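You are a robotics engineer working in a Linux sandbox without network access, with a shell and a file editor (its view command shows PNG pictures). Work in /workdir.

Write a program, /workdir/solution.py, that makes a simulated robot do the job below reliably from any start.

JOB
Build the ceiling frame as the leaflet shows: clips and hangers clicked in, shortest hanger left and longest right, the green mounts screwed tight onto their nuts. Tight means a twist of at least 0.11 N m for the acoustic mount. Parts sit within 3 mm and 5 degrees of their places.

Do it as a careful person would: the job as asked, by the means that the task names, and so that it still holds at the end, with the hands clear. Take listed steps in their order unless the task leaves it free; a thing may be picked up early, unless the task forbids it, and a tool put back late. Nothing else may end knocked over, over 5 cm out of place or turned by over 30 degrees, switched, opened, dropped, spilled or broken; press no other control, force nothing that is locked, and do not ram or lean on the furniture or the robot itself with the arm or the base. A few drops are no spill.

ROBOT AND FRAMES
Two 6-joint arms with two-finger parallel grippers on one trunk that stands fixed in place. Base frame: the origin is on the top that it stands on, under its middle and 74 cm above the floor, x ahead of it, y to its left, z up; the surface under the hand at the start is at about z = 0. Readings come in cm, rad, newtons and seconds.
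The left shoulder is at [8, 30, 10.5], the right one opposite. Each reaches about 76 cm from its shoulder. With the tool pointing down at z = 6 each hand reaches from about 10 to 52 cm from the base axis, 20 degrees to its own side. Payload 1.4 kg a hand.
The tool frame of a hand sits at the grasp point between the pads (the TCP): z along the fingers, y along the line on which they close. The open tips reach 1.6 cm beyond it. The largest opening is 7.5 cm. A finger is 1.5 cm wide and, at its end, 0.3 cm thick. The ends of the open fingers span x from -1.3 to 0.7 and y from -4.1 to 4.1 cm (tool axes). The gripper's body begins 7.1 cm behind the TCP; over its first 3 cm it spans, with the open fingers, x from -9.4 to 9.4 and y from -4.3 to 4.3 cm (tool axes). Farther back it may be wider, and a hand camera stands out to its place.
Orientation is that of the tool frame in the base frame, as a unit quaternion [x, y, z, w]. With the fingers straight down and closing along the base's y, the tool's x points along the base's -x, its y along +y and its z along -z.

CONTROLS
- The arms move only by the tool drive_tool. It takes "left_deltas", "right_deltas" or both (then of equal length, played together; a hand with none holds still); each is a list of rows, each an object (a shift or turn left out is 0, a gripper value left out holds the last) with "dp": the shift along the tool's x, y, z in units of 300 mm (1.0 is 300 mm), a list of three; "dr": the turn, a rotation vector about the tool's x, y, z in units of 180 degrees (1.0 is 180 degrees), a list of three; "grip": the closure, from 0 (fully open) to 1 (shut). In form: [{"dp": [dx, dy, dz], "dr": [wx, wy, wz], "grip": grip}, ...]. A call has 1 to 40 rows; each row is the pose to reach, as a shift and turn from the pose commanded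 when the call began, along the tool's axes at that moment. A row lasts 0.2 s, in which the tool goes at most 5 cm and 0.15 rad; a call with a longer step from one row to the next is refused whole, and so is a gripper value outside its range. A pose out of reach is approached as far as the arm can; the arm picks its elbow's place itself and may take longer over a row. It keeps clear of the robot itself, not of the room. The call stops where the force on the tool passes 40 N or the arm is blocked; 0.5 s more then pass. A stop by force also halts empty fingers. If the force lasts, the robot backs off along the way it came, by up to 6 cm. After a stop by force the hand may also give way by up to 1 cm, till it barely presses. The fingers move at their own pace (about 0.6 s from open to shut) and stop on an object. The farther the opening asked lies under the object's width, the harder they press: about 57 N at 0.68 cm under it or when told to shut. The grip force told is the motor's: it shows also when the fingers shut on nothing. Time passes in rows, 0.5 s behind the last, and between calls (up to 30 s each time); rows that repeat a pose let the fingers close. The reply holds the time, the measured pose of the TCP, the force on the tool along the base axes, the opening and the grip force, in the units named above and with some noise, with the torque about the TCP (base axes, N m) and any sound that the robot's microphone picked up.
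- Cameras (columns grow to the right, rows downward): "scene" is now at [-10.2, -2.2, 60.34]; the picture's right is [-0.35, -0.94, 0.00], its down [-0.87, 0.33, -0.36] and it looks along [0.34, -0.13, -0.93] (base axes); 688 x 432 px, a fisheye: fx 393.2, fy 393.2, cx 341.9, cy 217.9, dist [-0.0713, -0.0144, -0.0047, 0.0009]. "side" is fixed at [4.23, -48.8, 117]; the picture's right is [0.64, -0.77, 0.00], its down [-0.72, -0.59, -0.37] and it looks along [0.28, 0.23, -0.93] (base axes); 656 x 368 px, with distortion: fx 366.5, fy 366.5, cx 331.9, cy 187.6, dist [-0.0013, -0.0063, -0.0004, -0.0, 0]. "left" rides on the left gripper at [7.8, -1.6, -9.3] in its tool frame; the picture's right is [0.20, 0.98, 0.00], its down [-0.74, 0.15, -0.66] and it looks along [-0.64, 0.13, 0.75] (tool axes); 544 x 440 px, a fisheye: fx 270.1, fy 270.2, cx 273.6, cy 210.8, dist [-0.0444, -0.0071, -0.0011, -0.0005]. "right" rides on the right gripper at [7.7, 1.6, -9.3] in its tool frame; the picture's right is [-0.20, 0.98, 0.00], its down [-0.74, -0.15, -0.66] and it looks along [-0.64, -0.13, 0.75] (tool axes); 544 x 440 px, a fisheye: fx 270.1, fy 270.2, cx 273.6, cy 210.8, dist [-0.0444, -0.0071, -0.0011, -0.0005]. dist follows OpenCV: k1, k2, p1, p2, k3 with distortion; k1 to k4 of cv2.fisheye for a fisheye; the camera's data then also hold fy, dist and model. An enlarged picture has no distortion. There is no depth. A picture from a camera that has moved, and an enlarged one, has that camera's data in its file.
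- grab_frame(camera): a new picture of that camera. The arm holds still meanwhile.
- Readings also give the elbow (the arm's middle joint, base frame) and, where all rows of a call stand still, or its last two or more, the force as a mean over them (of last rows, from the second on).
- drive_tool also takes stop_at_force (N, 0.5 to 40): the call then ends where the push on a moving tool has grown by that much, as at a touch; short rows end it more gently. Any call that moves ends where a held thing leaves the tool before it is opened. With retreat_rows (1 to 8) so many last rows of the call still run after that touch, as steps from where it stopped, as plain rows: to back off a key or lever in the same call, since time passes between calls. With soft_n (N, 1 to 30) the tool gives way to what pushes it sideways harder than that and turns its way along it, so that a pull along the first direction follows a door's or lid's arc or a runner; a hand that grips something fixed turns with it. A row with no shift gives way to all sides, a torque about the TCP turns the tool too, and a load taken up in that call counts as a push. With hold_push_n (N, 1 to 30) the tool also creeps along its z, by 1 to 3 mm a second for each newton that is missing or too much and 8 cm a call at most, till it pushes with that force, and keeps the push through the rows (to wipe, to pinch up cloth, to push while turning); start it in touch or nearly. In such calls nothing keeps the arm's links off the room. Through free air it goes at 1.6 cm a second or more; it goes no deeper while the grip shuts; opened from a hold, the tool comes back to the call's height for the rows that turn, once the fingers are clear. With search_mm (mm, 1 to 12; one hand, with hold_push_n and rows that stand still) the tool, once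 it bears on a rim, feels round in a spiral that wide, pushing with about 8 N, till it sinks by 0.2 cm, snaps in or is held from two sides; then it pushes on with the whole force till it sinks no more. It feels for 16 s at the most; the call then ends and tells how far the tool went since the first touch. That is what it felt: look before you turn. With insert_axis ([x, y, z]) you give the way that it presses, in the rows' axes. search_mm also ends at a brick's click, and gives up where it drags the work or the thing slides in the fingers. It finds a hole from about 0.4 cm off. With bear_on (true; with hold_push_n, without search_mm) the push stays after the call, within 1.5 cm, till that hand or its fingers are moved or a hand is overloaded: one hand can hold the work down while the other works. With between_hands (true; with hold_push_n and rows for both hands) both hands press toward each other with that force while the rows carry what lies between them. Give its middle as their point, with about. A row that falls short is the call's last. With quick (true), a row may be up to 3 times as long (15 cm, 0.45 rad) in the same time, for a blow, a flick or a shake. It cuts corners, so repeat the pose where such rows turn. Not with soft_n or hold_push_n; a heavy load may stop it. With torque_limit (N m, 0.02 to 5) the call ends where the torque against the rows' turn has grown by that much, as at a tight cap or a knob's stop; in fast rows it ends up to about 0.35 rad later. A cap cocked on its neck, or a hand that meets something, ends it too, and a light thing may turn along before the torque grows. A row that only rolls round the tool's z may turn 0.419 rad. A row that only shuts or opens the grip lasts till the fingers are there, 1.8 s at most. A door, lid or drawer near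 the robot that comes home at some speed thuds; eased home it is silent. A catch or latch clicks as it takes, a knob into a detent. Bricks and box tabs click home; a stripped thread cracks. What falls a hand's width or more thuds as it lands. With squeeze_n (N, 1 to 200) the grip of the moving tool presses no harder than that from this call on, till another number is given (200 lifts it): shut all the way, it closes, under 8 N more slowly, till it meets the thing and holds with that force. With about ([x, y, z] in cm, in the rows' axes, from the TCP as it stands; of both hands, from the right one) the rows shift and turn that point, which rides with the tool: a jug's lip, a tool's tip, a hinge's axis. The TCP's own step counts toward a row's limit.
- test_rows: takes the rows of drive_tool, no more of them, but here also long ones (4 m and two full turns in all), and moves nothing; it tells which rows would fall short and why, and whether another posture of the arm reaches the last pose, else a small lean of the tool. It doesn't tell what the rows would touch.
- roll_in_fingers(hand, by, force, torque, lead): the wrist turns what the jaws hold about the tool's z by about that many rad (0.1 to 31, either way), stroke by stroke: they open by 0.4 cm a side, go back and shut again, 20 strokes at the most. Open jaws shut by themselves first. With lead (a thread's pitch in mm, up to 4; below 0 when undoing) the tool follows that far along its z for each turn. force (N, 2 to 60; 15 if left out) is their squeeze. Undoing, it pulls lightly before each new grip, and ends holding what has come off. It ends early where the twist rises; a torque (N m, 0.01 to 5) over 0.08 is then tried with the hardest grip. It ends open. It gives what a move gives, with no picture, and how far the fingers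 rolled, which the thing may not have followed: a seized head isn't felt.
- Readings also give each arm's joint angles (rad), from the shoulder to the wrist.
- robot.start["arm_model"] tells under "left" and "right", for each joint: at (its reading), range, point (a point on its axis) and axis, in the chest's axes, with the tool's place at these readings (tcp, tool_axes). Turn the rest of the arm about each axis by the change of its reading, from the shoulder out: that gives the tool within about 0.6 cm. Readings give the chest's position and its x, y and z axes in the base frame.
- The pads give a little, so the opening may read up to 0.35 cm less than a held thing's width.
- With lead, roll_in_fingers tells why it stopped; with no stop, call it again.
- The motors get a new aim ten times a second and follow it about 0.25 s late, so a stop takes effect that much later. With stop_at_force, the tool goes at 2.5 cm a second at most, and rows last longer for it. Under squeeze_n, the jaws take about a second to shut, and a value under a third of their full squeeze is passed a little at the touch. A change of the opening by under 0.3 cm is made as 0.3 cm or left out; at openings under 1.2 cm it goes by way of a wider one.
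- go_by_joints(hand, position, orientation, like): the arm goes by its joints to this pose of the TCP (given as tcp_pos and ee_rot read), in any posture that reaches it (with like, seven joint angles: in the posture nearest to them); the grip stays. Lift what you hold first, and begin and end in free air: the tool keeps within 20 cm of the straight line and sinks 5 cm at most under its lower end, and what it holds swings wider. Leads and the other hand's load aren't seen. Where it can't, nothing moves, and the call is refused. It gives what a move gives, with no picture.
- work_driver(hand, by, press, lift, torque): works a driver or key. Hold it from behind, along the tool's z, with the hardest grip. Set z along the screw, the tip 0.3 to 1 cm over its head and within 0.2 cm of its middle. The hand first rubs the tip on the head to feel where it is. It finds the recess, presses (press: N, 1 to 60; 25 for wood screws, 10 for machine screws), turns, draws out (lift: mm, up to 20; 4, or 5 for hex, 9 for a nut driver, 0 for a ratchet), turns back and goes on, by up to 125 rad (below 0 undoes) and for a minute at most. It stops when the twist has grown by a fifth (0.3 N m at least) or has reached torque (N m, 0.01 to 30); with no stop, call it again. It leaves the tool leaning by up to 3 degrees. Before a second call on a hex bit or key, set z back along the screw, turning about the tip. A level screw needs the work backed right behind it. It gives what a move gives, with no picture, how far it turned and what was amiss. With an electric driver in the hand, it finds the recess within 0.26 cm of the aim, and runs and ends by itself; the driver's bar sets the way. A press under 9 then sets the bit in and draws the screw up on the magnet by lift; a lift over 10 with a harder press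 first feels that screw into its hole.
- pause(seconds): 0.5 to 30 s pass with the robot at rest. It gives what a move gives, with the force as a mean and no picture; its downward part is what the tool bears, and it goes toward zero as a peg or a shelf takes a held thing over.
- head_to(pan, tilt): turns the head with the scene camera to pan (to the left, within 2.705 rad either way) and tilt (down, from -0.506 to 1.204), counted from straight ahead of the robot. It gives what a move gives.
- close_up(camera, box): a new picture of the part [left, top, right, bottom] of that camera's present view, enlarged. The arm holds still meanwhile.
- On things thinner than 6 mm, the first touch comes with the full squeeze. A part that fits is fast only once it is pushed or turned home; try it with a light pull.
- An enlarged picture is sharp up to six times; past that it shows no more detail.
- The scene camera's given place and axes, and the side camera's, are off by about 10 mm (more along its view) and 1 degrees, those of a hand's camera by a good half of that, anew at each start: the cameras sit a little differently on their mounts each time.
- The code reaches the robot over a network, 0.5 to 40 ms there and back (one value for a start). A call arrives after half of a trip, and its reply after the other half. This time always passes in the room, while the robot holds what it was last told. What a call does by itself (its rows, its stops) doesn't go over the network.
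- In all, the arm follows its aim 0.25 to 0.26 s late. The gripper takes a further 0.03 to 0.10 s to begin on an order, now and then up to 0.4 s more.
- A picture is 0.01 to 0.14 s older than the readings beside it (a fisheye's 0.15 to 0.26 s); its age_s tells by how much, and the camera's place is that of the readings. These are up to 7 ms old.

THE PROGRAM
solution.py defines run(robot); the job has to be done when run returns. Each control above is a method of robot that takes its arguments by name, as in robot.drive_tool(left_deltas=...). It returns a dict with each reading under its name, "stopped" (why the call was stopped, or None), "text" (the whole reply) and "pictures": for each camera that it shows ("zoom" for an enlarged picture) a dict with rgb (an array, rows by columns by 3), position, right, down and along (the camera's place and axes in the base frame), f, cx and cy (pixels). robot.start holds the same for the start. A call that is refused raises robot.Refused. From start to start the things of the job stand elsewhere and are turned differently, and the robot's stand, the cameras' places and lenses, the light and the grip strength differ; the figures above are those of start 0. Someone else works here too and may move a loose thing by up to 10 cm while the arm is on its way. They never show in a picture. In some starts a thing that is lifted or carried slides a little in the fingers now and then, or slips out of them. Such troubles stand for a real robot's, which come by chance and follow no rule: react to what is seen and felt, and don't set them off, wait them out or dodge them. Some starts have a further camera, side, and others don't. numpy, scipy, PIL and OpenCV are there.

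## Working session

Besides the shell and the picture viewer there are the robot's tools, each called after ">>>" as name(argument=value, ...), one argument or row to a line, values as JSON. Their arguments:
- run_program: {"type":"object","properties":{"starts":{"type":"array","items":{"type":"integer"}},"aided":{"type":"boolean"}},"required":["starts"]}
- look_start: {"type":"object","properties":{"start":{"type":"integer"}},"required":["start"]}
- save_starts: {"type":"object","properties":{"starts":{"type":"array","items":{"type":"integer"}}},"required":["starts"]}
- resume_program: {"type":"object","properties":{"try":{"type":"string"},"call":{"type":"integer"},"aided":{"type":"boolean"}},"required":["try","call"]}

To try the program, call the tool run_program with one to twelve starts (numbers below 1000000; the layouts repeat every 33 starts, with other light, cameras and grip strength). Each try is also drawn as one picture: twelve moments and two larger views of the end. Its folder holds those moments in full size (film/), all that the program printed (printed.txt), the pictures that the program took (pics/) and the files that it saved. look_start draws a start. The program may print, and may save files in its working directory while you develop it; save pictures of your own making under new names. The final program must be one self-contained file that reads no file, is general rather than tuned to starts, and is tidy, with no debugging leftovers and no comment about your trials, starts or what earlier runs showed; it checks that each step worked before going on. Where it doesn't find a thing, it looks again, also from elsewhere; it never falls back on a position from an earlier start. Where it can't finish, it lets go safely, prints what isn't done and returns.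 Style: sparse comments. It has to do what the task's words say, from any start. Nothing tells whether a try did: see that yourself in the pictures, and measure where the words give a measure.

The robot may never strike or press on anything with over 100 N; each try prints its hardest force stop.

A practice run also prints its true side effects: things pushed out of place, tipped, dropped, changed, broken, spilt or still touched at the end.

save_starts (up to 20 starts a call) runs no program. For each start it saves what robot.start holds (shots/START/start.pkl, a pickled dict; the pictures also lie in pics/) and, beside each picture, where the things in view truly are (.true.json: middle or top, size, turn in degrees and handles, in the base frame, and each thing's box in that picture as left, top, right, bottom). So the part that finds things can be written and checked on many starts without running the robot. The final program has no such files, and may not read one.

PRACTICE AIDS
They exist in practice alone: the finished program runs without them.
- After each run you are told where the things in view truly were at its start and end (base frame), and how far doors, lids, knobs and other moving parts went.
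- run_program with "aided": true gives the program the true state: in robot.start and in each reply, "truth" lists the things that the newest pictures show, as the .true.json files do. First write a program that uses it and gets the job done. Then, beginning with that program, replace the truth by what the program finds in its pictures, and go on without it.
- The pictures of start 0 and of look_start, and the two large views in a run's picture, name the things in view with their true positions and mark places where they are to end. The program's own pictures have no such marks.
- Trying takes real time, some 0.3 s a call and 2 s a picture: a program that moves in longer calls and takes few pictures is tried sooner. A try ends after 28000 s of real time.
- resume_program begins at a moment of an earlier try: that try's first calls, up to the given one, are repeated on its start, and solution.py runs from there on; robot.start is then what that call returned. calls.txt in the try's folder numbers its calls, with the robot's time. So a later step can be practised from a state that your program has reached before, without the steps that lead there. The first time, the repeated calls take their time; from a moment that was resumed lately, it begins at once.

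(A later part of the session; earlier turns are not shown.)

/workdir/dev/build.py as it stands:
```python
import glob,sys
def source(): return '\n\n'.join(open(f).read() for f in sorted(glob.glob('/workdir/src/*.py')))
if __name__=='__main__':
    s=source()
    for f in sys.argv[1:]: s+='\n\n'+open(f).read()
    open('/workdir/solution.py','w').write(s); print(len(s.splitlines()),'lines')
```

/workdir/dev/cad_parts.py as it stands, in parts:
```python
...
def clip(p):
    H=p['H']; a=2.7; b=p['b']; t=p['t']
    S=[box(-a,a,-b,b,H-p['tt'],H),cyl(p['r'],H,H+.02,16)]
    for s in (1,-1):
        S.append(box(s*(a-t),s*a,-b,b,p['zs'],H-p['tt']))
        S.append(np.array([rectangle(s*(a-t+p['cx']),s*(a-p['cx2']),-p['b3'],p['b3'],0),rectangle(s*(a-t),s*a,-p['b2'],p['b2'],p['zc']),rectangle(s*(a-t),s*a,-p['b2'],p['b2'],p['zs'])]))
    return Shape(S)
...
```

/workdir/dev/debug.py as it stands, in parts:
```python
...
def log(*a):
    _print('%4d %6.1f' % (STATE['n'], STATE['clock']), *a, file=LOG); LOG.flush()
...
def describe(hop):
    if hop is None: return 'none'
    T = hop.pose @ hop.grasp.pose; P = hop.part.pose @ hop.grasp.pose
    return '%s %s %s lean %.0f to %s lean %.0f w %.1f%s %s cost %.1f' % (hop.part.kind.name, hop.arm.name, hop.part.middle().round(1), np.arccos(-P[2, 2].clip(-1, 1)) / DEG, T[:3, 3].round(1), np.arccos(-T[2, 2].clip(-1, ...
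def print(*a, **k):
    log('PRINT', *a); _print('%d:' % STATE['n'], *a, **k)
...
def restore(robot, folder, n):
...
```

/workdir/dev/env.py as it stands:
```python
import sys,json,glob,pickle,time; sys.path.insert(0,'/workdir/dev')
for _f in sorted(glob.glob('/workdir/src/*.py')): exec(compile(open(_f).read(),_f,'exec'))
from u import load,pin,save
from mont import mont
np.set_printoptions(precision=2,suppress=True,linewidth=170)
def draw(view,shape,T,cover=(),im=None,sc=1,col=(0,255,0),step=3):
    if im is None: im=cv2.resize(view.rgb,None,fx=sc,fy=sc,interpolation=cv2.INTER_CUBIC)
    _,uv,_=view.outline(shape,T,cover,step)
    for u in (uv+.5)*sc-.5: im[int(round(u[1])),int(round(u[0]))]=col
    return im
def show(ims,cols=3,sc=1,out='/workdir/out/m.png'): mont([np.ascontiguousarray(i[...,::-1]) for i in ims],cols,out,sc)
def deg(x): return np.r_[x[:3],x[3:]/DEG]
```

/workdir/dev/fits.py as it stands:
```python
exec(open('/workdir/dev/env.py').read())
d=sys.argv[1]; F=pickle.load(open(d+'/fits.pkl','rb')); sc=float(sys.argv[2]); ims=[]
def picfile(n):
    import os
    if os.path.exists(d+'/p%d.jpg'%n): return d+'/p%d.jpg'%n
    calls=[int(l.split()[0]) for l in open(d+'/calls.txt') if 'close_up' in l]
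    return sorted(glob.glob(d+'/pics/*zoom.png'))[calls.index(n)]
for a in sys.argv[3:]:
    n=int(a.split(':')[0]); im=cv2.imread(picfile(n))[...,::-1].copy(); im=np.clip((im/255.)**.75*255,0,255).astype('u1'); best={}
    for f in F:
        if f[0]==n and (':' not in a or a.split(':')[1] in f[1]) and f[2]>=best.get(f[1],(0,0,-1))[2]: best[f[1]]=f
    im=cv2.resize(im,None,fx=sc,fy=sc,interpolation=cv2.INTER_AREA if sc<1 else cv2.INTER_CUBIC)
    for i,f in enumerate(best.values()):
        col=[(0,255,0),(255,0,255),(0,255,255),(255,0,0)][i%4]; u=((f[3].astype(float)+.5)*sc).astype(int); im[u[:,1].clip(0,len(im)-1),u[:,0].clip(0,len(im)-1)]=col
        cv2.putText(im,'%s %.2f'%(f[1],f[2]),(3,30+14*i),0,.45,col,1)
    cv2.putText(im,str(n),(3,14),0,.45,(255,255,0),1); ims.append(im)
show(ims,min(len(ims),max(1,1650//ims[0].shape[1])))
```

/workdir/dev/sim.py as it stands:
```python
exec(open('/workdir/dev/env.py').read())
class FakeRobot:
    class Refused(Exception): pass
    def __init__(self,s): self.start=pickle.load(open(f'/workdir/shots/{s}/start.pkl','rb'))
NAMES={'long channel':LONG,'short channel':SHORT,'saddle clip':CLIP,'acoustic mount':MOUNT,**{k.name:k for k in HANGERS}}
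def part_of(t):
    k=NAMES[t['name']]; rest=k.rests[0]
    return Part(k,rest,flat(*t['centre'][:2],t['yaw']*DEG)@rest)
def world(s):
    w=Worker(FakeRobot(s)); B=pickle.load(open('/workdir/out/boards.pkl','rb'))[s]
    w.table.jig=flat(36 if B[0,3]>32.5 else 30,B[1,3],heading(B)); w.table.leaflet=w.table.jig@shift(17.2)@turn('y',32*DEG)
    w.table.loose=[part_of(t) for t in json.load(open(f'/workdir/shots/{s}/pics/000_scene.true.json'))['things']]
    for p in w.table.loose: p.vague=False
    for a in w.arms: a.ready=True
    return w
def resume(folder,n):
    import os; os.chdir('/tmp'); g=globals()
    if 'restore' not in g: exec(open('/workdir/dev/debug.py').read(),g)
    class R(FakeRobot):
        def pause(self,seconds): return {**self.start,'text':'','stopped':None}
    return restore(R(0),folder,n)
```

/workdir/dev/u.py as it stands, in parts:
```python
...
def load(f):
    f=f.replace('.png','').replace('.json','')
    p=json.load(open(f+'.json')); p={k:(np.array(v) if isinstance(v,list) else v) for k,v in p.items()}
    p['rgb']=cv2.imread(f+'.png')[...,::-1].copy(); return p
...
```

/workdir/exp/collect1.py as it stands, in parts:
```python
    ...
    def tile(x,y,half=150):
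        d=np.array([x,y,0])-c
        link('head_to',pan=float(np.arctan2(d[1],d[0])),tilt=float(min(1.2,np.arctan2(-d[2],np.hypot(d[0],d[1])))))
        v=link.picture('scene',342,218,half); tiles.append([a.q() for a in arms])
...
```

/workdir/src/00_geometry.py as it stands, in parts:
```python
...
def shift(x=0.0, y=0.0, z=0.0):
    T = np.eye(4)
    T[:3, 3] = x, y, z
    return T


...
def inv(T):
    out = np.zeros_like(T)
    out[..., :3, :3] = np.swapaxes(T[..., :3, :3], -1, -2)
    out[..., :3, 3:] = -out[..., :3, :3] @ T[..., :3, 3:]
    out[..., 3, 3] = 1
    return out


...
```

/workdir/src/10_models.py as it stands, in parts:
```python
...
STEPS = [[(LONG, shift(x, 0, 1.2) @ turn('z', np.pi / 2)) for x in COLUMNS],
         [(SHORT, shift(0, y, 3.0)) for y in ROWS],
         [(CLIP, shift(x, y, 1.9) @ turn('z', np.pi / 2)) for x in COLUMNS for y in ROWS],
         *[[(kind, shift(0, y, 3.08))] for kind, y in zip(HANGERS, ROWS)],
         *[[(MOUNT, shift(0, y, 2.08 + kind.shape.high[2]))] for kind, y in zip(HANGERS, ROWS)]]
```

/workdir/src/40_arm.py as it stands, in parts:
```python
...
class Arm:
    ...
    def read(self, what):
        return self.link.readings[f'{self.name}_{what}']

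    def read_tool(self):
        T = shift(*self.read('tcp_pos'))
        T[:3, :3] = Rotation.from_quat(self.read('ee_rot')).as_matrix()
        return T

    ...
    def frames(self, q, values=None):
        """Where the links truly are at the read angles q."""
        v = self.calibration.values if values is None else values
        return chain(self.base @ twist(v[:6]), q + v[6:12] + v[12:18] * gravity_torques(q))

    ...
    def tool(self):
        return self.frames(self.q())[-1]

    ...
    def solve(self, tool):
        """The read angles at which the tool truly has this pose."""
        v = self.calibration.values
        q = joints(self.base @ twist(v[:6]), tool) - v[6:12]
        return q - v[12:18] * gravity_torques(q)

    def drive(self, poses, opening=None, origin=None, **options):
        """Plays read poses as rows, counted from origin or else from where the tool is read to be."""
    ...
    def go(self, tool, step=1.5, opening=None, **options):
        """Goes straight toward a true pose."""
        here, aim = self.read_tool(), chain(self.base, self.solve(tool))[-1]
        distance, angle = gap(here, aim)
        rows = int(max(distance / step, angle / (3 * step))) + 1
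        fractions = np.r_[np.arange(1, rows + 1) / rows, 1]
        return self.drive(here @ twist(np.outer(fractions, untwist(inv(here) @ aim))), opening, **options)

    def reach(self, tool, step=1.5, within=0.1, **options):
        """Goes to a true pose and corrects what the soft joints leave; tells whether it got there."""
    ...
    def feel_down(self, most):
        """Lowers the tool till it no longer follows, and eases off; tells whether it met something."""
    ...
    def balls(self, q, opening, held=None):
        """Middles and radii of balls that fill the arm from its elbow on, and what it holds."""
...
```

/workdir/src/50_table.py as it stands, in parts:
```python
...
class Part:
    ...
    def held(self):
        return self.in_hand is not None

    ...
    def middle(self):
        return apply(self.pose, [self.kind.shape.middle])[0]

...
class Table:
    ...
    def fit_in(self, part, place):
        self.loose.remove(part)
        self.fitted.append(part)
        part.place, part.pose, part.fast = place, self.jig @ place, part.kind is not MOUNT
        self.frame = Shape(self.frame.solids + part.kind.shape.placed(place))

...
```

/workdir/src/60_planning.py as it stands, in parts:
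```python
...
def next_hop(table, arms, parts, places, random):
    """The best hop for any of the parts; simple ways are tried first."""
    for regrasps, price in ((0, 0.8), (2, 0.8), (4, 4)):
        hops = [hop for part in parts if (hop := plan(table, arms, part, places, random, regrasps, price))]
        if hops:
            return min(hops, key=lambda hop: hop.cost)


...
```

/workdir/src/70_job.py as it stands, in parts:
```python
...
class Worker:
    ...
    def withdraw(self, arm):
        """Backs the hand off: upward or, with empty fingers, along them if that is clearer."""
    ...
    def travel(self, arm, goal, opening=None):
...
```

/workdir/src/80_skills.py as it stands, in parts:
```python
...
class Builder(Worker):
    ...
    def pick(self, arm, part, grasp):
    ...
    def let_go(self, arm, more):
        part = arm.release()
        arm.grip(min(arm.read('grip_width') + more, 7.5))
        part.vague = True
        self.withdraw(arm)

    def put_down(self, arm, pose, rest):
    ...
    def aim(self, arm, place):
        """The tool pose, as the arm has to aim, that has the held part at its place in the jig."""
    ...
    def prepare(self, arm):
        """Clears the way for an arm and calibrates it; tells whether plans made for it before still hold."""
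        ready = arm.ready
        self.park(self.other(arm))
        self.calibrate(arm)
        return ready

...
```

```bash
cd /workdir; cat > exp/t8.py <<'E'
PLACES=[s[0][1] for s in STEPS[-3:]]
def probe(w,arm,pose,top):
    turned=inv(w.table.jig)@pose; part=arm.held
    w.travel(arm,arm.solve(shift(z=top+1)@w.table.jig@turned@inv(part.in_hand)))
    goal=w.aim(arm,turned)
    for h in [x for x in (5.5,4.7,3.8,2.8,1.9,1.4,1.4) if x<=top]:
        arm.reach(shift(z=h)@goal,step=0.5,within=0.1); goal=w.aim(arm,turned)
        off=(arm.tool()@part.in_hand-goal@part.in_hand)[:3,3]; print('  h',h,off,arm.read('wrist_force'))
        if off[2]>h+0.35: break
    else:
        arm.go(shift(z=1.1)@goal,step=0.3); arm.feel_down(2.0)
    goal=w.aim(arm,turned); print('  seated',(arm.tool()@part.in_hand-goal@part.in_hand)[:3,3])
    z0=arm.read('tcp_pos')[2]
    for i in range(5):
        arm.drive(np.array([shift(z=0.3)@arm.read_tool()]*2)); F=arm.read('wrist_force')[2]
        print('  lift',round(arm.read('tcp_pos')[2]-z0,2),F)
        if F<-6:
            arm.drive(np.array([shift(z=-0.3*(i+1)+arm.read('tcp_pos')[2]-z0)@arm.read_tool()]*2)); return True
    return False
def bring(w,part,place):
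    for _ in range(12):
        holder=next((a for a in w.arms if a.held),None)
        hop=next_hop(w.table,w.arms,[part],[place],w.random); log('HOP',describe(hop))
        if holder and hop.place is not None: return holder,hop.pose
        if holder: w.put_down(holder,hop.pose,hop.rest)
        elif w.prepare(hop.arm): w.pick(hop.arm,hop.part,hop.grasp)
def _run(robot):
    w,_=restore(robot,'029_start0',785); w.link('pause',seconds=0.5)
    near=lambda x,y:min(w.table.loose,key=lambda p:np.hypot(*(p.middle()[:2]-(x,y))))
    for name,part,order,top in (('m0',near(57,10),(2,1,0),2),('m2',near(53,20),(1,2),5.5)):
        for k in order:
            print(name,'on',k); arm,pose=bring(w,part,PLACES[k])
            if probe(w,arm,pose,top):
                print('  TOOK'); w.let_go(arm,1.0); w.table.fit_in(part,PLACES[k]); break
            w.withdraw(arm)
E
python3 dev/build.py dev/debug.py exp/t8.py
```

```text
1843 lines
```

>>> resume_program(
  try="029_start0",
  call=785,
)

```text
start 0: the program ran to its end; ended at 1226 s after 184 calls; force stops 0; side effects: cf mount2 is still touched; picture: runs/031_start0/film.png
truly, at the start (base frame, cm): long channel middle [33.3, -37.6, 0.9], turned 177.0 degrees; long channel middle [24.8, -46.5, 0.9], turned -3.0 degrees; short channel middle [30.0, 5.6, 0.9], turned -5.0 degrees; short channel middle [33.1, 14.6, 0.9], turned -3.0 degrees; short channel middle [25.9, 25.4, 0.9], turned -2.0 degrees; saddle clip middle [15.7, -60.3, 1.6], turned -174.0 degrees; saddle clip middle [24.7, -71.5, 1.6], turned -103.0 degrees; saddle clip middle [30.1, -55.8, 1.6], turned -113.0 degrees; saddle clip middle [32.9, -70.3, 1.6], turned 54.0 degrees; saddle clip middle [51.2, -61.1, 1.6], turned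 5.0 degrees; saddle clip middle [55.6, -70.0, 1.6], turned -142.0 degrees; short hanger middle [33.0, 35.4, 1.3], turned 150.0 degrees; medium hanger middle [51.3, 27.1, 1.3], turned 9.0 degrees; long hanger middle [20.1, 35.8, 1.0], turned 151.0 degrees; acoustic mount middle [55.7, 8.6, 1.5], turned -62.0 degrees; acoustic mount middle [48.6, 10.0, 1.5], turned -17.0 degrees
truly, at the end (base frame, cm): long channel middle [43.1, -17.0, 2.1], turned -90.0 degrees; long channel middle [28.8, -17.0, 2.1], turned 90.0 degrees; short channel middle [36.0, -27.5, 3.9], turned 0.0 degrees; short channel middle [36.0, -6.4, 3.9], turned 0.0 degrees; short channel middle [36.1, -17.0, 3.9], turned -180.0 degrees; saddle clip middle [28.8, -17.0, 3.5], turned -90.0 degrees; saddle clip middle [28.8, -6.5, 3.5], turned -90.0 degrees; saddle clip middle [28.8, -27.5, 3.5], turned -90.0 degrees; saddle clip middle [43.1, -27.5, 3.5], turned 90.0 degrees; saddle clip middle [43.1, -17.0, 3.5], turned 90.0 degrees; saddle clip middle [43.1, -6.5, 3.5], turned -90.0 degrees; short hanger middle [36.0, -6.4, 7.0], turned 0.0 degrees; medium hanger middle [36.1, -17.0, 8.0], turned 0.0 degrees; long hanger middle [36.0, -27.5, 9.0], turned 0.0 degrees; acoustic mount middle [32.1, 11.2, 1.5], turned -45.0 degrees; acoustic mount middle [48.6, 10.0, 1.5], turned -17.0 degrees
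786: m0 on 2
799:   h 1.9 [-0.29 -0.15  1.77] [1.3, -0.8, 0.4]
801:   h 1.4 [ 0.01 -0.21  1.59] [-1.7, 0.0, -2.0]
803:   h 1.4 [ 0.06 -0.05  1.4 ] [-1.8, 0.4, -2.0]
809:   seated [0.14 0.11 0.97]
810:   lift 0.05 -2.1
811:   lift 0.4 -1.1
812:   lift 0.64 -0.9
813:   lift 1.0 -0.8
814:   lift 1.24 -0.5
815: m0 on 1
819:   h 1.9 [-0.04  0.27  1.86] [0.9, 0.6, 1.2]
822:   h 1.4 [0.02 0.15 1.21] [-0.1, -0.5, -0.3]
827:   h 1.4 [ 0.07 -0.2   1.54] [2.5, 1.0, 0.3]
833:   seated [0.06 0.06 0.93]
834:   lift 0.06 -1.6
835:   lift 0.33 -1.2
836:   lift 0.77 -0.7
837:   lift 0.93 -1.0
838:   lift 1.3 -0.5
839: m0 on 0
845:   h 1.9 [-0.25  0.49  1.79] [1.0, 0.8, -0.1]
847:   h 1.4 [ 0.02 -0.    1.41] [0.4, 0.9, 0.6]
849:   h 1.4 [ 0.1  -0.06  1.4 ] [-0.6, 0.7, -0.2]
855:   seated [ 0.1  -0.03  0.98]
856:   lift 0.19 -0.2
857:   lift 0.52 -1.6
858:   lift 0.76 -2.3
859:   lift 1.04 -1.5
860:   lift 1.26 -0.4
861: m2 on 1
866:   h 5.5 [-0.2  -0.33  5.43] [0.6, 0.7, 0.9]
869:   h 4.7 [ 0.12 -0.13  4.62] [0.6, 0.3, 0.0]
871:   h 3.8 [-0.01  0.09  3.83] [1.3, 0.0, 0.0]
873:   h 2.8 [0.02 0.05 2.98] [-0.6, -0.4, -0.3]
875:   h 1.9 [-0.09  0.04  1.91] [1.2, -0.6, -0.1]
877:   h 1.4 [0.01 0.18 1.43] [0.8, 1.2, 0.8]
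880:   h 1.4 [-0.03 -0.08  1.22] [0.4, 0.7, -0.8]
886:   seated [ 0.03 -0.14  0.95]
887:   lift 0.24 -1.1
888:   lift 0.52 -0.6
889:   lift 0.76 -1.0
890:   lift 1.14 -0.8
891:   lift 1.41 -0.8
892: m2 on 2
942:   h 5.5 [ 0.14 -0.27  5.52] [-0.5, 0.0, -1.2]
944:   h 4.7 [-0.1  -0.13  4.74] [1.3, -0.1, 1.1]
946:   h 3.8 [ 0.04 -0.05  3.75] [1.6, -0.5, 0.8]
948:   h 2.8 [0.04 0.14 2.89] [1.1, 1.2, 0.3]
950:   h 1.9 [ 0.05 -0.    1.83] [1.0, 1.0, -0.2]
952:   h 1.4 [-0.05 -0.07  1.43] [1.9, 0.8, 0.7]
954:   h 1.4 [-0.09 -0.07  1.45] [-1.2, -0.2, -0.3]
963:   seated [ 0.48 -0.09  0.17]
964:   lift 0.02 -2.4
965:   lift 0.54 -1.4
966:   lift 0.82 -1.2
967:   lift 1.12 -1.7
968:   lift 1.44 -1.7
real 282 s, cpu 43 s
```

```bash
cd /workdir; cat > exp/t8.py <<'E'
PLACES=[s[0][1] for s in STEPS[-3:]]
def offs(w,arm,turned):
    goal=w.aim(arm,turned); return goal,(arm.tool()@arm.held.in_hand-goal@arm.held.in_hand)[:3,3]
def probe(w,arm,pose,top):
    turned=inv(w.table.jig)@pose; part=arm.held
    w.travel(arm,arm.solve(shift(z=top+1)@w.table.jig@turned@inv(part.in_hand)))
    goal=w.aim(arm,turned)
    for h in [x for x in (5.5,5.5,4.7,3.7,3.5,2.7,1.7,1.4) if x<=top]:
        arm.reach(shift(z=h)@goal,step=0.5,within=0.07); goal,off=offs(w,arm,turned)
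        log('  h',h,off,arm.read('wrist_force'))
        if off[2]>h+0.35: print('  blocked at',h,off); break
    else:
        arm.go(shift(z=1.1)@goal,step=0.3); arm.feel_down(2.0)
    goal,off=offs(w,arm,turned); print('  seated',off)
    if 0.6<off[2]<1.3:
        r=arm.drive(np.array([arm.read_tool()]*2),hold_push_n=8,search_mm=4,insert_axis=(-arm.tool()[2,:3]).tolist())
        goal,off=offs(w,arm,turned); print('  searched',off,[l for l in r['text'].split('\n') if 'sank' in l or 'search' in l or 'felt' in l])
    return off[2]
def lift(arm,n):
    z0=arm.read('tcp_pos')[2]; out=[]
    for i in range(n):
        arm.drive(np.array([shift(z=0.4)@arm.read_tool()]*2)); F=arm.read('wrist_force')[2]; out.append((round(arm.read('tcp_pos')[2]-z0,1),F))
        if F<-8: break
    print('  lift',out)
def bring(w,part,place):
    for _ in range(12):
        holder=next((a for a in w.arms if a.held),None)
        hop=next_hop(w.table,w.arms,[part],[place],w.random); log('HOP',describe(hop))
        if holder and hop.place is not None: return holder,hop.pose
        if holder: w.put_down(holder,hop.pose,hop.rest)
        elif w.prepare(hop.arm): w.pick(hop.arm,hop.part,hop.grasp)
def _run(robot):
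    w,_=restore(robot,'029_start0',785); w.link('pause',seconds=0.5)
    near=lambda x,y:min(w.table.loose,key=lambda p:np.hypot(*(p.middle()[:2]-(x,y))))
    for name,part,order,top in (('m0',near(57,10),(2,1,0),2),('m2',near(53,20),(1,2),5.5),('m1',near(49,11),(1,),2)):
        for k in order:
            print(name,'on',k); arm,pose=bring(w,part,PLACES[k]); h=probe(w,arm,pose,top)
            if k==order[-1] and h<0.5:
                print('  LEFT'); w.let_go(arm,1.0); w.table.fit_in(part,PLACES[k]); break
            lift(arm,5); w.withdraw(arm)
        else: return
E
python3 dev/build.py dev/debug.py exp/t8.py
```

```text
1849 lines
```

>>> resume_program(
  try="029_start0",
  call=785,
)

```text
start 0: the program ran to its end; ended at 1284 s after 215 calls; force stops 0; side effects: none; picture: runs/032_start0/film.png
truly, at the start (base frame, cm): long channel middle [33.3, -37.6, 0.9], turned 177.0 degrees; long channel middle [24.8, -46.5, 0.9], turned -3.0 degrees; short channel middle [30.0, 5.6, 0.9], turned -5.0 degrees; short channel middle [33.1, 14.6, 0.9], turned -3.0 degrees; short channel middle [25.9, 25.4, 0.9], turned -2.0 degrees; saddle clip middle [15.7, -60.3, 1.6], turned -174.0 degrees; saddle clip middle [24.7, -71.5, 1.6], turned -103.0 degrees; saddle clip middle [30.1, -55.8, 1.6], turned -113.0 degrees; saddle clip middle [32.9, -70.3, 1.6], turned 54.0 degrees; saddle clip middle [51.2, -61.1, 1.6], turned 5.0 degrees; saddle clip middle [55.6, -70.0, 1.6], turned -142.0 degrees; short hanger middle [33.0, 35.4, 1.3], turned 150.0 degrees; medium hanger middle [51.3, 27.1, 1.3], turned 9.0 degrees; long hanger middle [20.1, 35.8, 1.0], turned 151.0 degrees; acoustic mount middle [55.7, 8.6, 1.5], turned -62.0 degrees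; acoustic mount middle [48.6, 10.0, 1.5], turned -17.0 degrees
truly, at the end (base frame, cm): long channel middle [43.2, -17.0, 2.1], turned -90.0 degrees; long channel middle [28.8, -17.0, 2.1], turned 90.0 degrees; short channel middle [35.9, -27.4, 3.9], turned 0.0 degrees; short channel middle [36.1, -6.4, 3.9], turned 0.0 degrees; short channel middle [36.1, -16.9, 3.9], turned 180.0 degrees; saddle clip middle [28.8, -17.0, 3.5], turned -90.0 degrees; saddle clip middle [28.8, -6.5, 3.5], turned -90.0 degrees; saddle clip middle [28.8, -27.5, 3.5], turned -90.0 degrees; saddle clip middle [43.2, -27.5, 3.5], turned 90.0 degrees; saddle clip middle [43.2, -17.0, 3.5], turned 90.0 degrees; saddle clip middle [43.2, -6.5, 3.5], turned -90.0 degrees; short hanger middle [36.1, -6.4, 7.0], turned 0.0 degrees; medium hanger middle [36.1, -16.9, 8.0], turned 0.0 degrees; long hanger middle [35.9, -27.4, 9.0], turned 0.0 degrees; acoustic mount middle [36.1, -6.4, 11.4], turned -61.0 degrees; acoustic mount middle [36.1, -16.9, 13.4], turned -32.0 degrees
786: m0 on 2
815:   seated [ 0.26 -0.    0.99]
817:   searched [ 0.8   0.44 -0.3 ] ['stopped in row 2 (right hand): it sank and bears again, or is held from two sides; the commanded pose is now the measured one']
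822:   lift [(0.1, -1.7), (0.5, -1.2), (0.9, -1.7), (1.2, -2.4), (1.7, -1.8)]
823: m0 on 1
847:   seated [ 0.67  0.35 -0.31]
852:   lift [(0.0, -1.4), (0.4, -1.5), (0.8, -0.5), (1.1, -0.5), (1.4, -0.8)]
853: m0 on 0
870:   seated [ 0.02 -0.19  0.93]
872:   searched [0.29 0.19 0.17] ['stopped in row 2 (right hand): it sank and bears again, or is held from two sides; the commanded pose is now the measured one']
872:   LEFT
874: m2 on 1
901:   blocked at 4.7 [0.04 0.03 5.22]
902:   seated [-0.03 -0.06  5.32]
907:   lift [(0.3, -1.1), (0.6, -0.7), (0.8, -0.4), (1.1, -0.7), (1.2, 0.3)]
908: m2 on 2
970:   seated [ 0.48 -0.1   0.16]
970:   LEFT
972: m1 on 1
996:   seated [-0.16  0.    0.83]
998:   searched [0.52 0.28 0.08] ['stopped in row 2 (right hand): it sank and bears again, or is held from two sides; the commanded pose is now the measured one']
998:   LEFT
real 431 s, cpu 46 s
```

```bash
cd /workdir; python3 dev/fits.py runs/032_start0 0.75 817 847 970 901; awk '$1>=893 && $1<=903' runs/032_start0/log.txt | grep -v " fit " | cut -c1-230; grep "pic 847\|pic 817" runs/032_start0/log.txt | cut -c1-140
```

```text
 893 1146.0  . drive l 2  [ 35.47 -16.38  20.89] F [ 0.8 -1.   0.8] M [0.01 0.02 0.04] w 3.65 57.3 
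 894 1146.9  . drive l 2  [ 35.47 -16.32  21.19] F [-0.4  2.3 -1.9] M [-0.04 -0.01  0.03] w 3.65 56.3 
 895 1147.8  . drive l 2  [ 35.51 -16.36  20.92] F [-0.6  0.5 -0.8] M [-0.03 -0.02  0.03] w 3.65 57.1 
 896 1147.8   h 5.5 [-0.2  -0.15  5.55] [-0.6, 0.5, -0.8]
 897 1150.4  . drive l 3  [ 35.81 -16.28  19.37] F [ 2.2 -2.9  0.6] M [ 0.01 -0.02 -0.01] w 3.65 56.8 
 898 1151.5  . drive l 3  [ 35.77 -16.24  20.29] F [ 0.5 -2.2  0.3] M [0.01 0.01 0.01] w 3.65 57.1 
 899 1152.5  . drive l 2  [ 35.69 -16.17  20.01] F [ 1.4 -0.8  0.2] M [ 0.01 -0.04  0.01] w 3.65 57.7 
 900 1153.5  . drive l 2  [ 35.61 -16.3   20.7 ] F [ 0.3 -1.6 -0.1] M [ 0.03  0.02 -0.01] w 3.65 57.3 
 901 1153.5   h 4.7 [0.04 0.03 5.22] [0.3, -1.6, -0.1]
 901 1153.5 PRINT   blocked at 4.7 [0.04 0.03 5.22]
 902 1153.5 PRINT   seated [-0.03 -0.06  5.32]
 903 1157.2  . drive l 2  [ 35.73 -16.23  21.  ] F [-1.4  1.1 -1.1] M [-0.04 -0.04  0.  ] w 3.65 57.0 
 817 1056.6  fit right pic 817 mount s 0.43 n 299 p 55 sur 0.5 [-0.02 -0.01 -0.   -0.48  1.09 -0.24]
 817 1056.6  fit right pic 817 mount s 0.43 n 299 p 54 sur 0.3 [-0.02 -0.01 -0.   -0.49  1.1  -1.29]
 817 1056.6  fit right pic 817 frame s 0.51 n 253 p 65 sur 2.0 [0.06 0.11 0.04 0.04 0.29 0.12]
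 817 1056.6  fit right pic 817 long hanger s 0.58 n 41 p 14 sur 1.9 [-0.15 -0.05  0.04  0.09 -0.22  0.09]
 847 1086.0  fit right pic 847 mount s 0.50 n 305 p 76 sur 0.1 [ 0.02  0.01 -0.   -0.07  0.15 -0.07]
 847 1086.0  fit right pic 847 frame s 0.52 n 551 p 149 sur 2.7 [-0.12 -0.11  0.11 -0.06  0.53 -0.04]
 847 1086.0  fit right pic 847 medium hanger s 0.78 n 38 p 20 sur 2.8 [-0.32 -0.11  0.    0.19 -0.56  0.  ]
```

View /workdir/out/m.png

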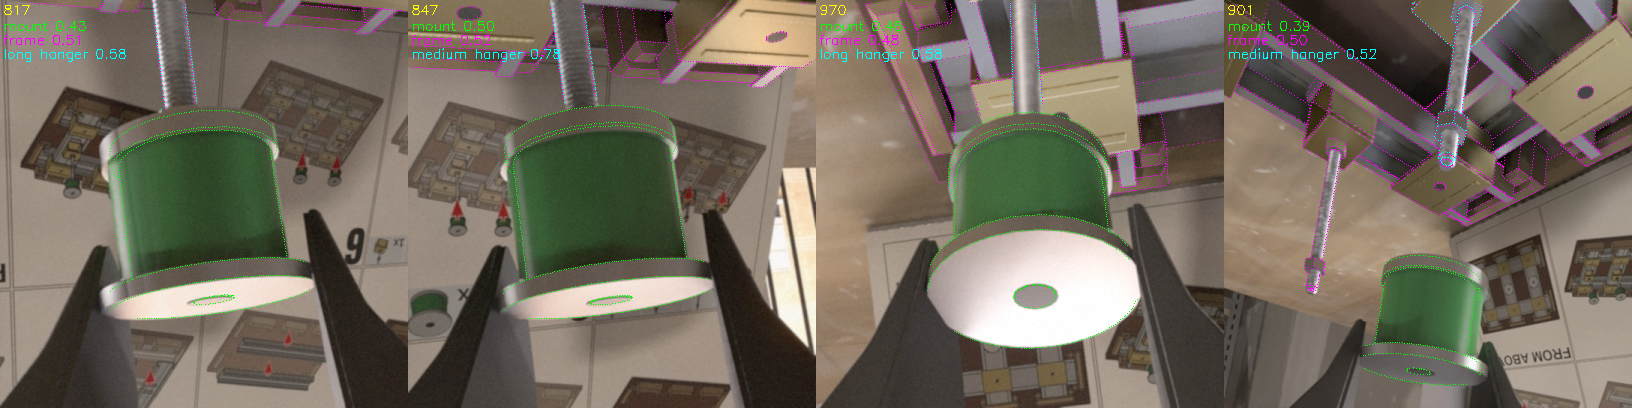

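```bash
cd /workdir; cat > /tmp/t.py <<'E'
exec(open('/workdir/dev/sim.py').read())
F=pickle.load(open('runs/032_start0/fits.pkl','rb'))
for n,k,what in ((815,2,'tip'),(817,2,'no'),(847,1,'no'),(870,0,'tip'),(872,0,'yes'),(970,2,'yes'),(996,1,'tip'),(998,1,'yes')):
    m=[f for f in F if f[0]==n and f[1]=='mount'][0]; fr=[f for f in F if f[0]==n and f[1]=='frame'][0]; P=STEPS[-3+k][0][1]
    o=(inv(fr[6]@P)@m[6])[:3,3]; eye=inv(fr[6]@P)[:3,3]; ray=o+(0,0,1.5)-eye; t=-(o[:2]@ray[:2])/(ray[:2]@ray[:2]); print(n,what,o,'slid on axis',(o+t*ray), 'eye',eye)
Q,bad,other=pickle.load(open('/tmp/probe.pkl','rb')); Q,bad=Q[~other],bad[~other]
w=world(0); arm=w.arms[0]; arm.calibration.values[:]=0
mid,r=arm.balls(Q,7.5); Fr=arm.frames(Q)
def seg(a,b):
    a,b=a[:,None],b[:,None]; off=mid-a; up=b-a; al=np.clip((off*up).sum(-1,keepdims=True)/(up**2).sum(-1,keepdims=True),0,1); return np.linalg.norm(off-al*up,axis=-1)-r
sh,el=Fr[1][:,:3,3],Fr[2][:,:3,3]; ya=Fr[1][:,:3,1]; B=np.tile([6,30,0.],(len(Q),1))
D={'upper':seg(sh,el),'axis':seg(B,B+[0,0,10]),'shoulder':seg(sh-3*ya,sh+3*ya)}
G={'links':range(3,6),'tips':range(6,20),'fing':range(20,34),'bodyf':range(34,37),'bodyb':range(37,40),'motor':[40],'cam':[41,42]}
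X=np.stack([D[d][:,list(g)].min(1) for d in D for g in G.values()],1); names=[d+'.'+g for d in D for g in G]
left=bad.copy(); lost=np.zeros(len(Q),bool)
for it in range(7):
    best=None
    for j in range(X.shape[1]):
        for t in np.arange(2,12,.1):
            m=X[:,j]<t; gain=(m&left).sum()-1.0*(m&~bad&~lost).sum()
            if best is None or gain>best[0]: best=(gain,j,t)
    _,j,t=best; m=X[:,j]<t; left&=~m; lost|=m&~bad; print(names[j],round(t,1),'bad left',left.sum(),'good lost',lost.sum(),'of',(~bad).sum())
E
python3 /tmp/t.py
```

```text
815 tip [0.18 0.02 1.02] slid on axis [ 0.02 -0.04  1.07] eye [-12.17  -4.81   6.06]
817 no [ 0.59  0.38 -0.18] slid on axis [-0.05  0.13 -0.04] eye [-11.99  -4.49   4.16]
847 no [ 0.22  0.18 -0.27] slid on axis [-0.03  0.07 -0.2 ] eye [-11.84  -4.88   4.17]
870 tip [-0.14 -0.25  0.95] slid on axis [ 0.07 -0.16  0.9 ] eye [-12.41  -5.5    5.75]
872 yes [0.26 0.19 0.22] slid on axis [-0.03  0.07  0.29] eye [-11.75  -4.98   4.36]
970 yes [ 0.12 -0.11  0.16] slid on axis [-0.01 -0.09  0.26] eye [-10.62   1.64  10.12]
996 tip [-0.34 -0.    0.87] slid on axis [-0.05  0.11  0.72] eye [-12.19  -4.77   8.15]
998 yes [0.3  0.18 0.12] slid on axis [-0.02  0.05  0.24] eye [-11.82  -4.88   6.39]
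axis.fing 7.1 bad left 64 good lost 4 of 294
axis.cam 5.8 bad left 48 good lost 8 of 294
axis.bodyf 7.2 bad left 43 good lost 9 of 294
shoulder.fing 4.4 bad left 41 good lost 9 of 294
upper.tips 4.7 bad left 40 good lost 9 of 294
upper.fing 5.0 bad left 39 good lost 9 of 294
upper.links 2.0 bad left 39 good lost 9 of 294
```

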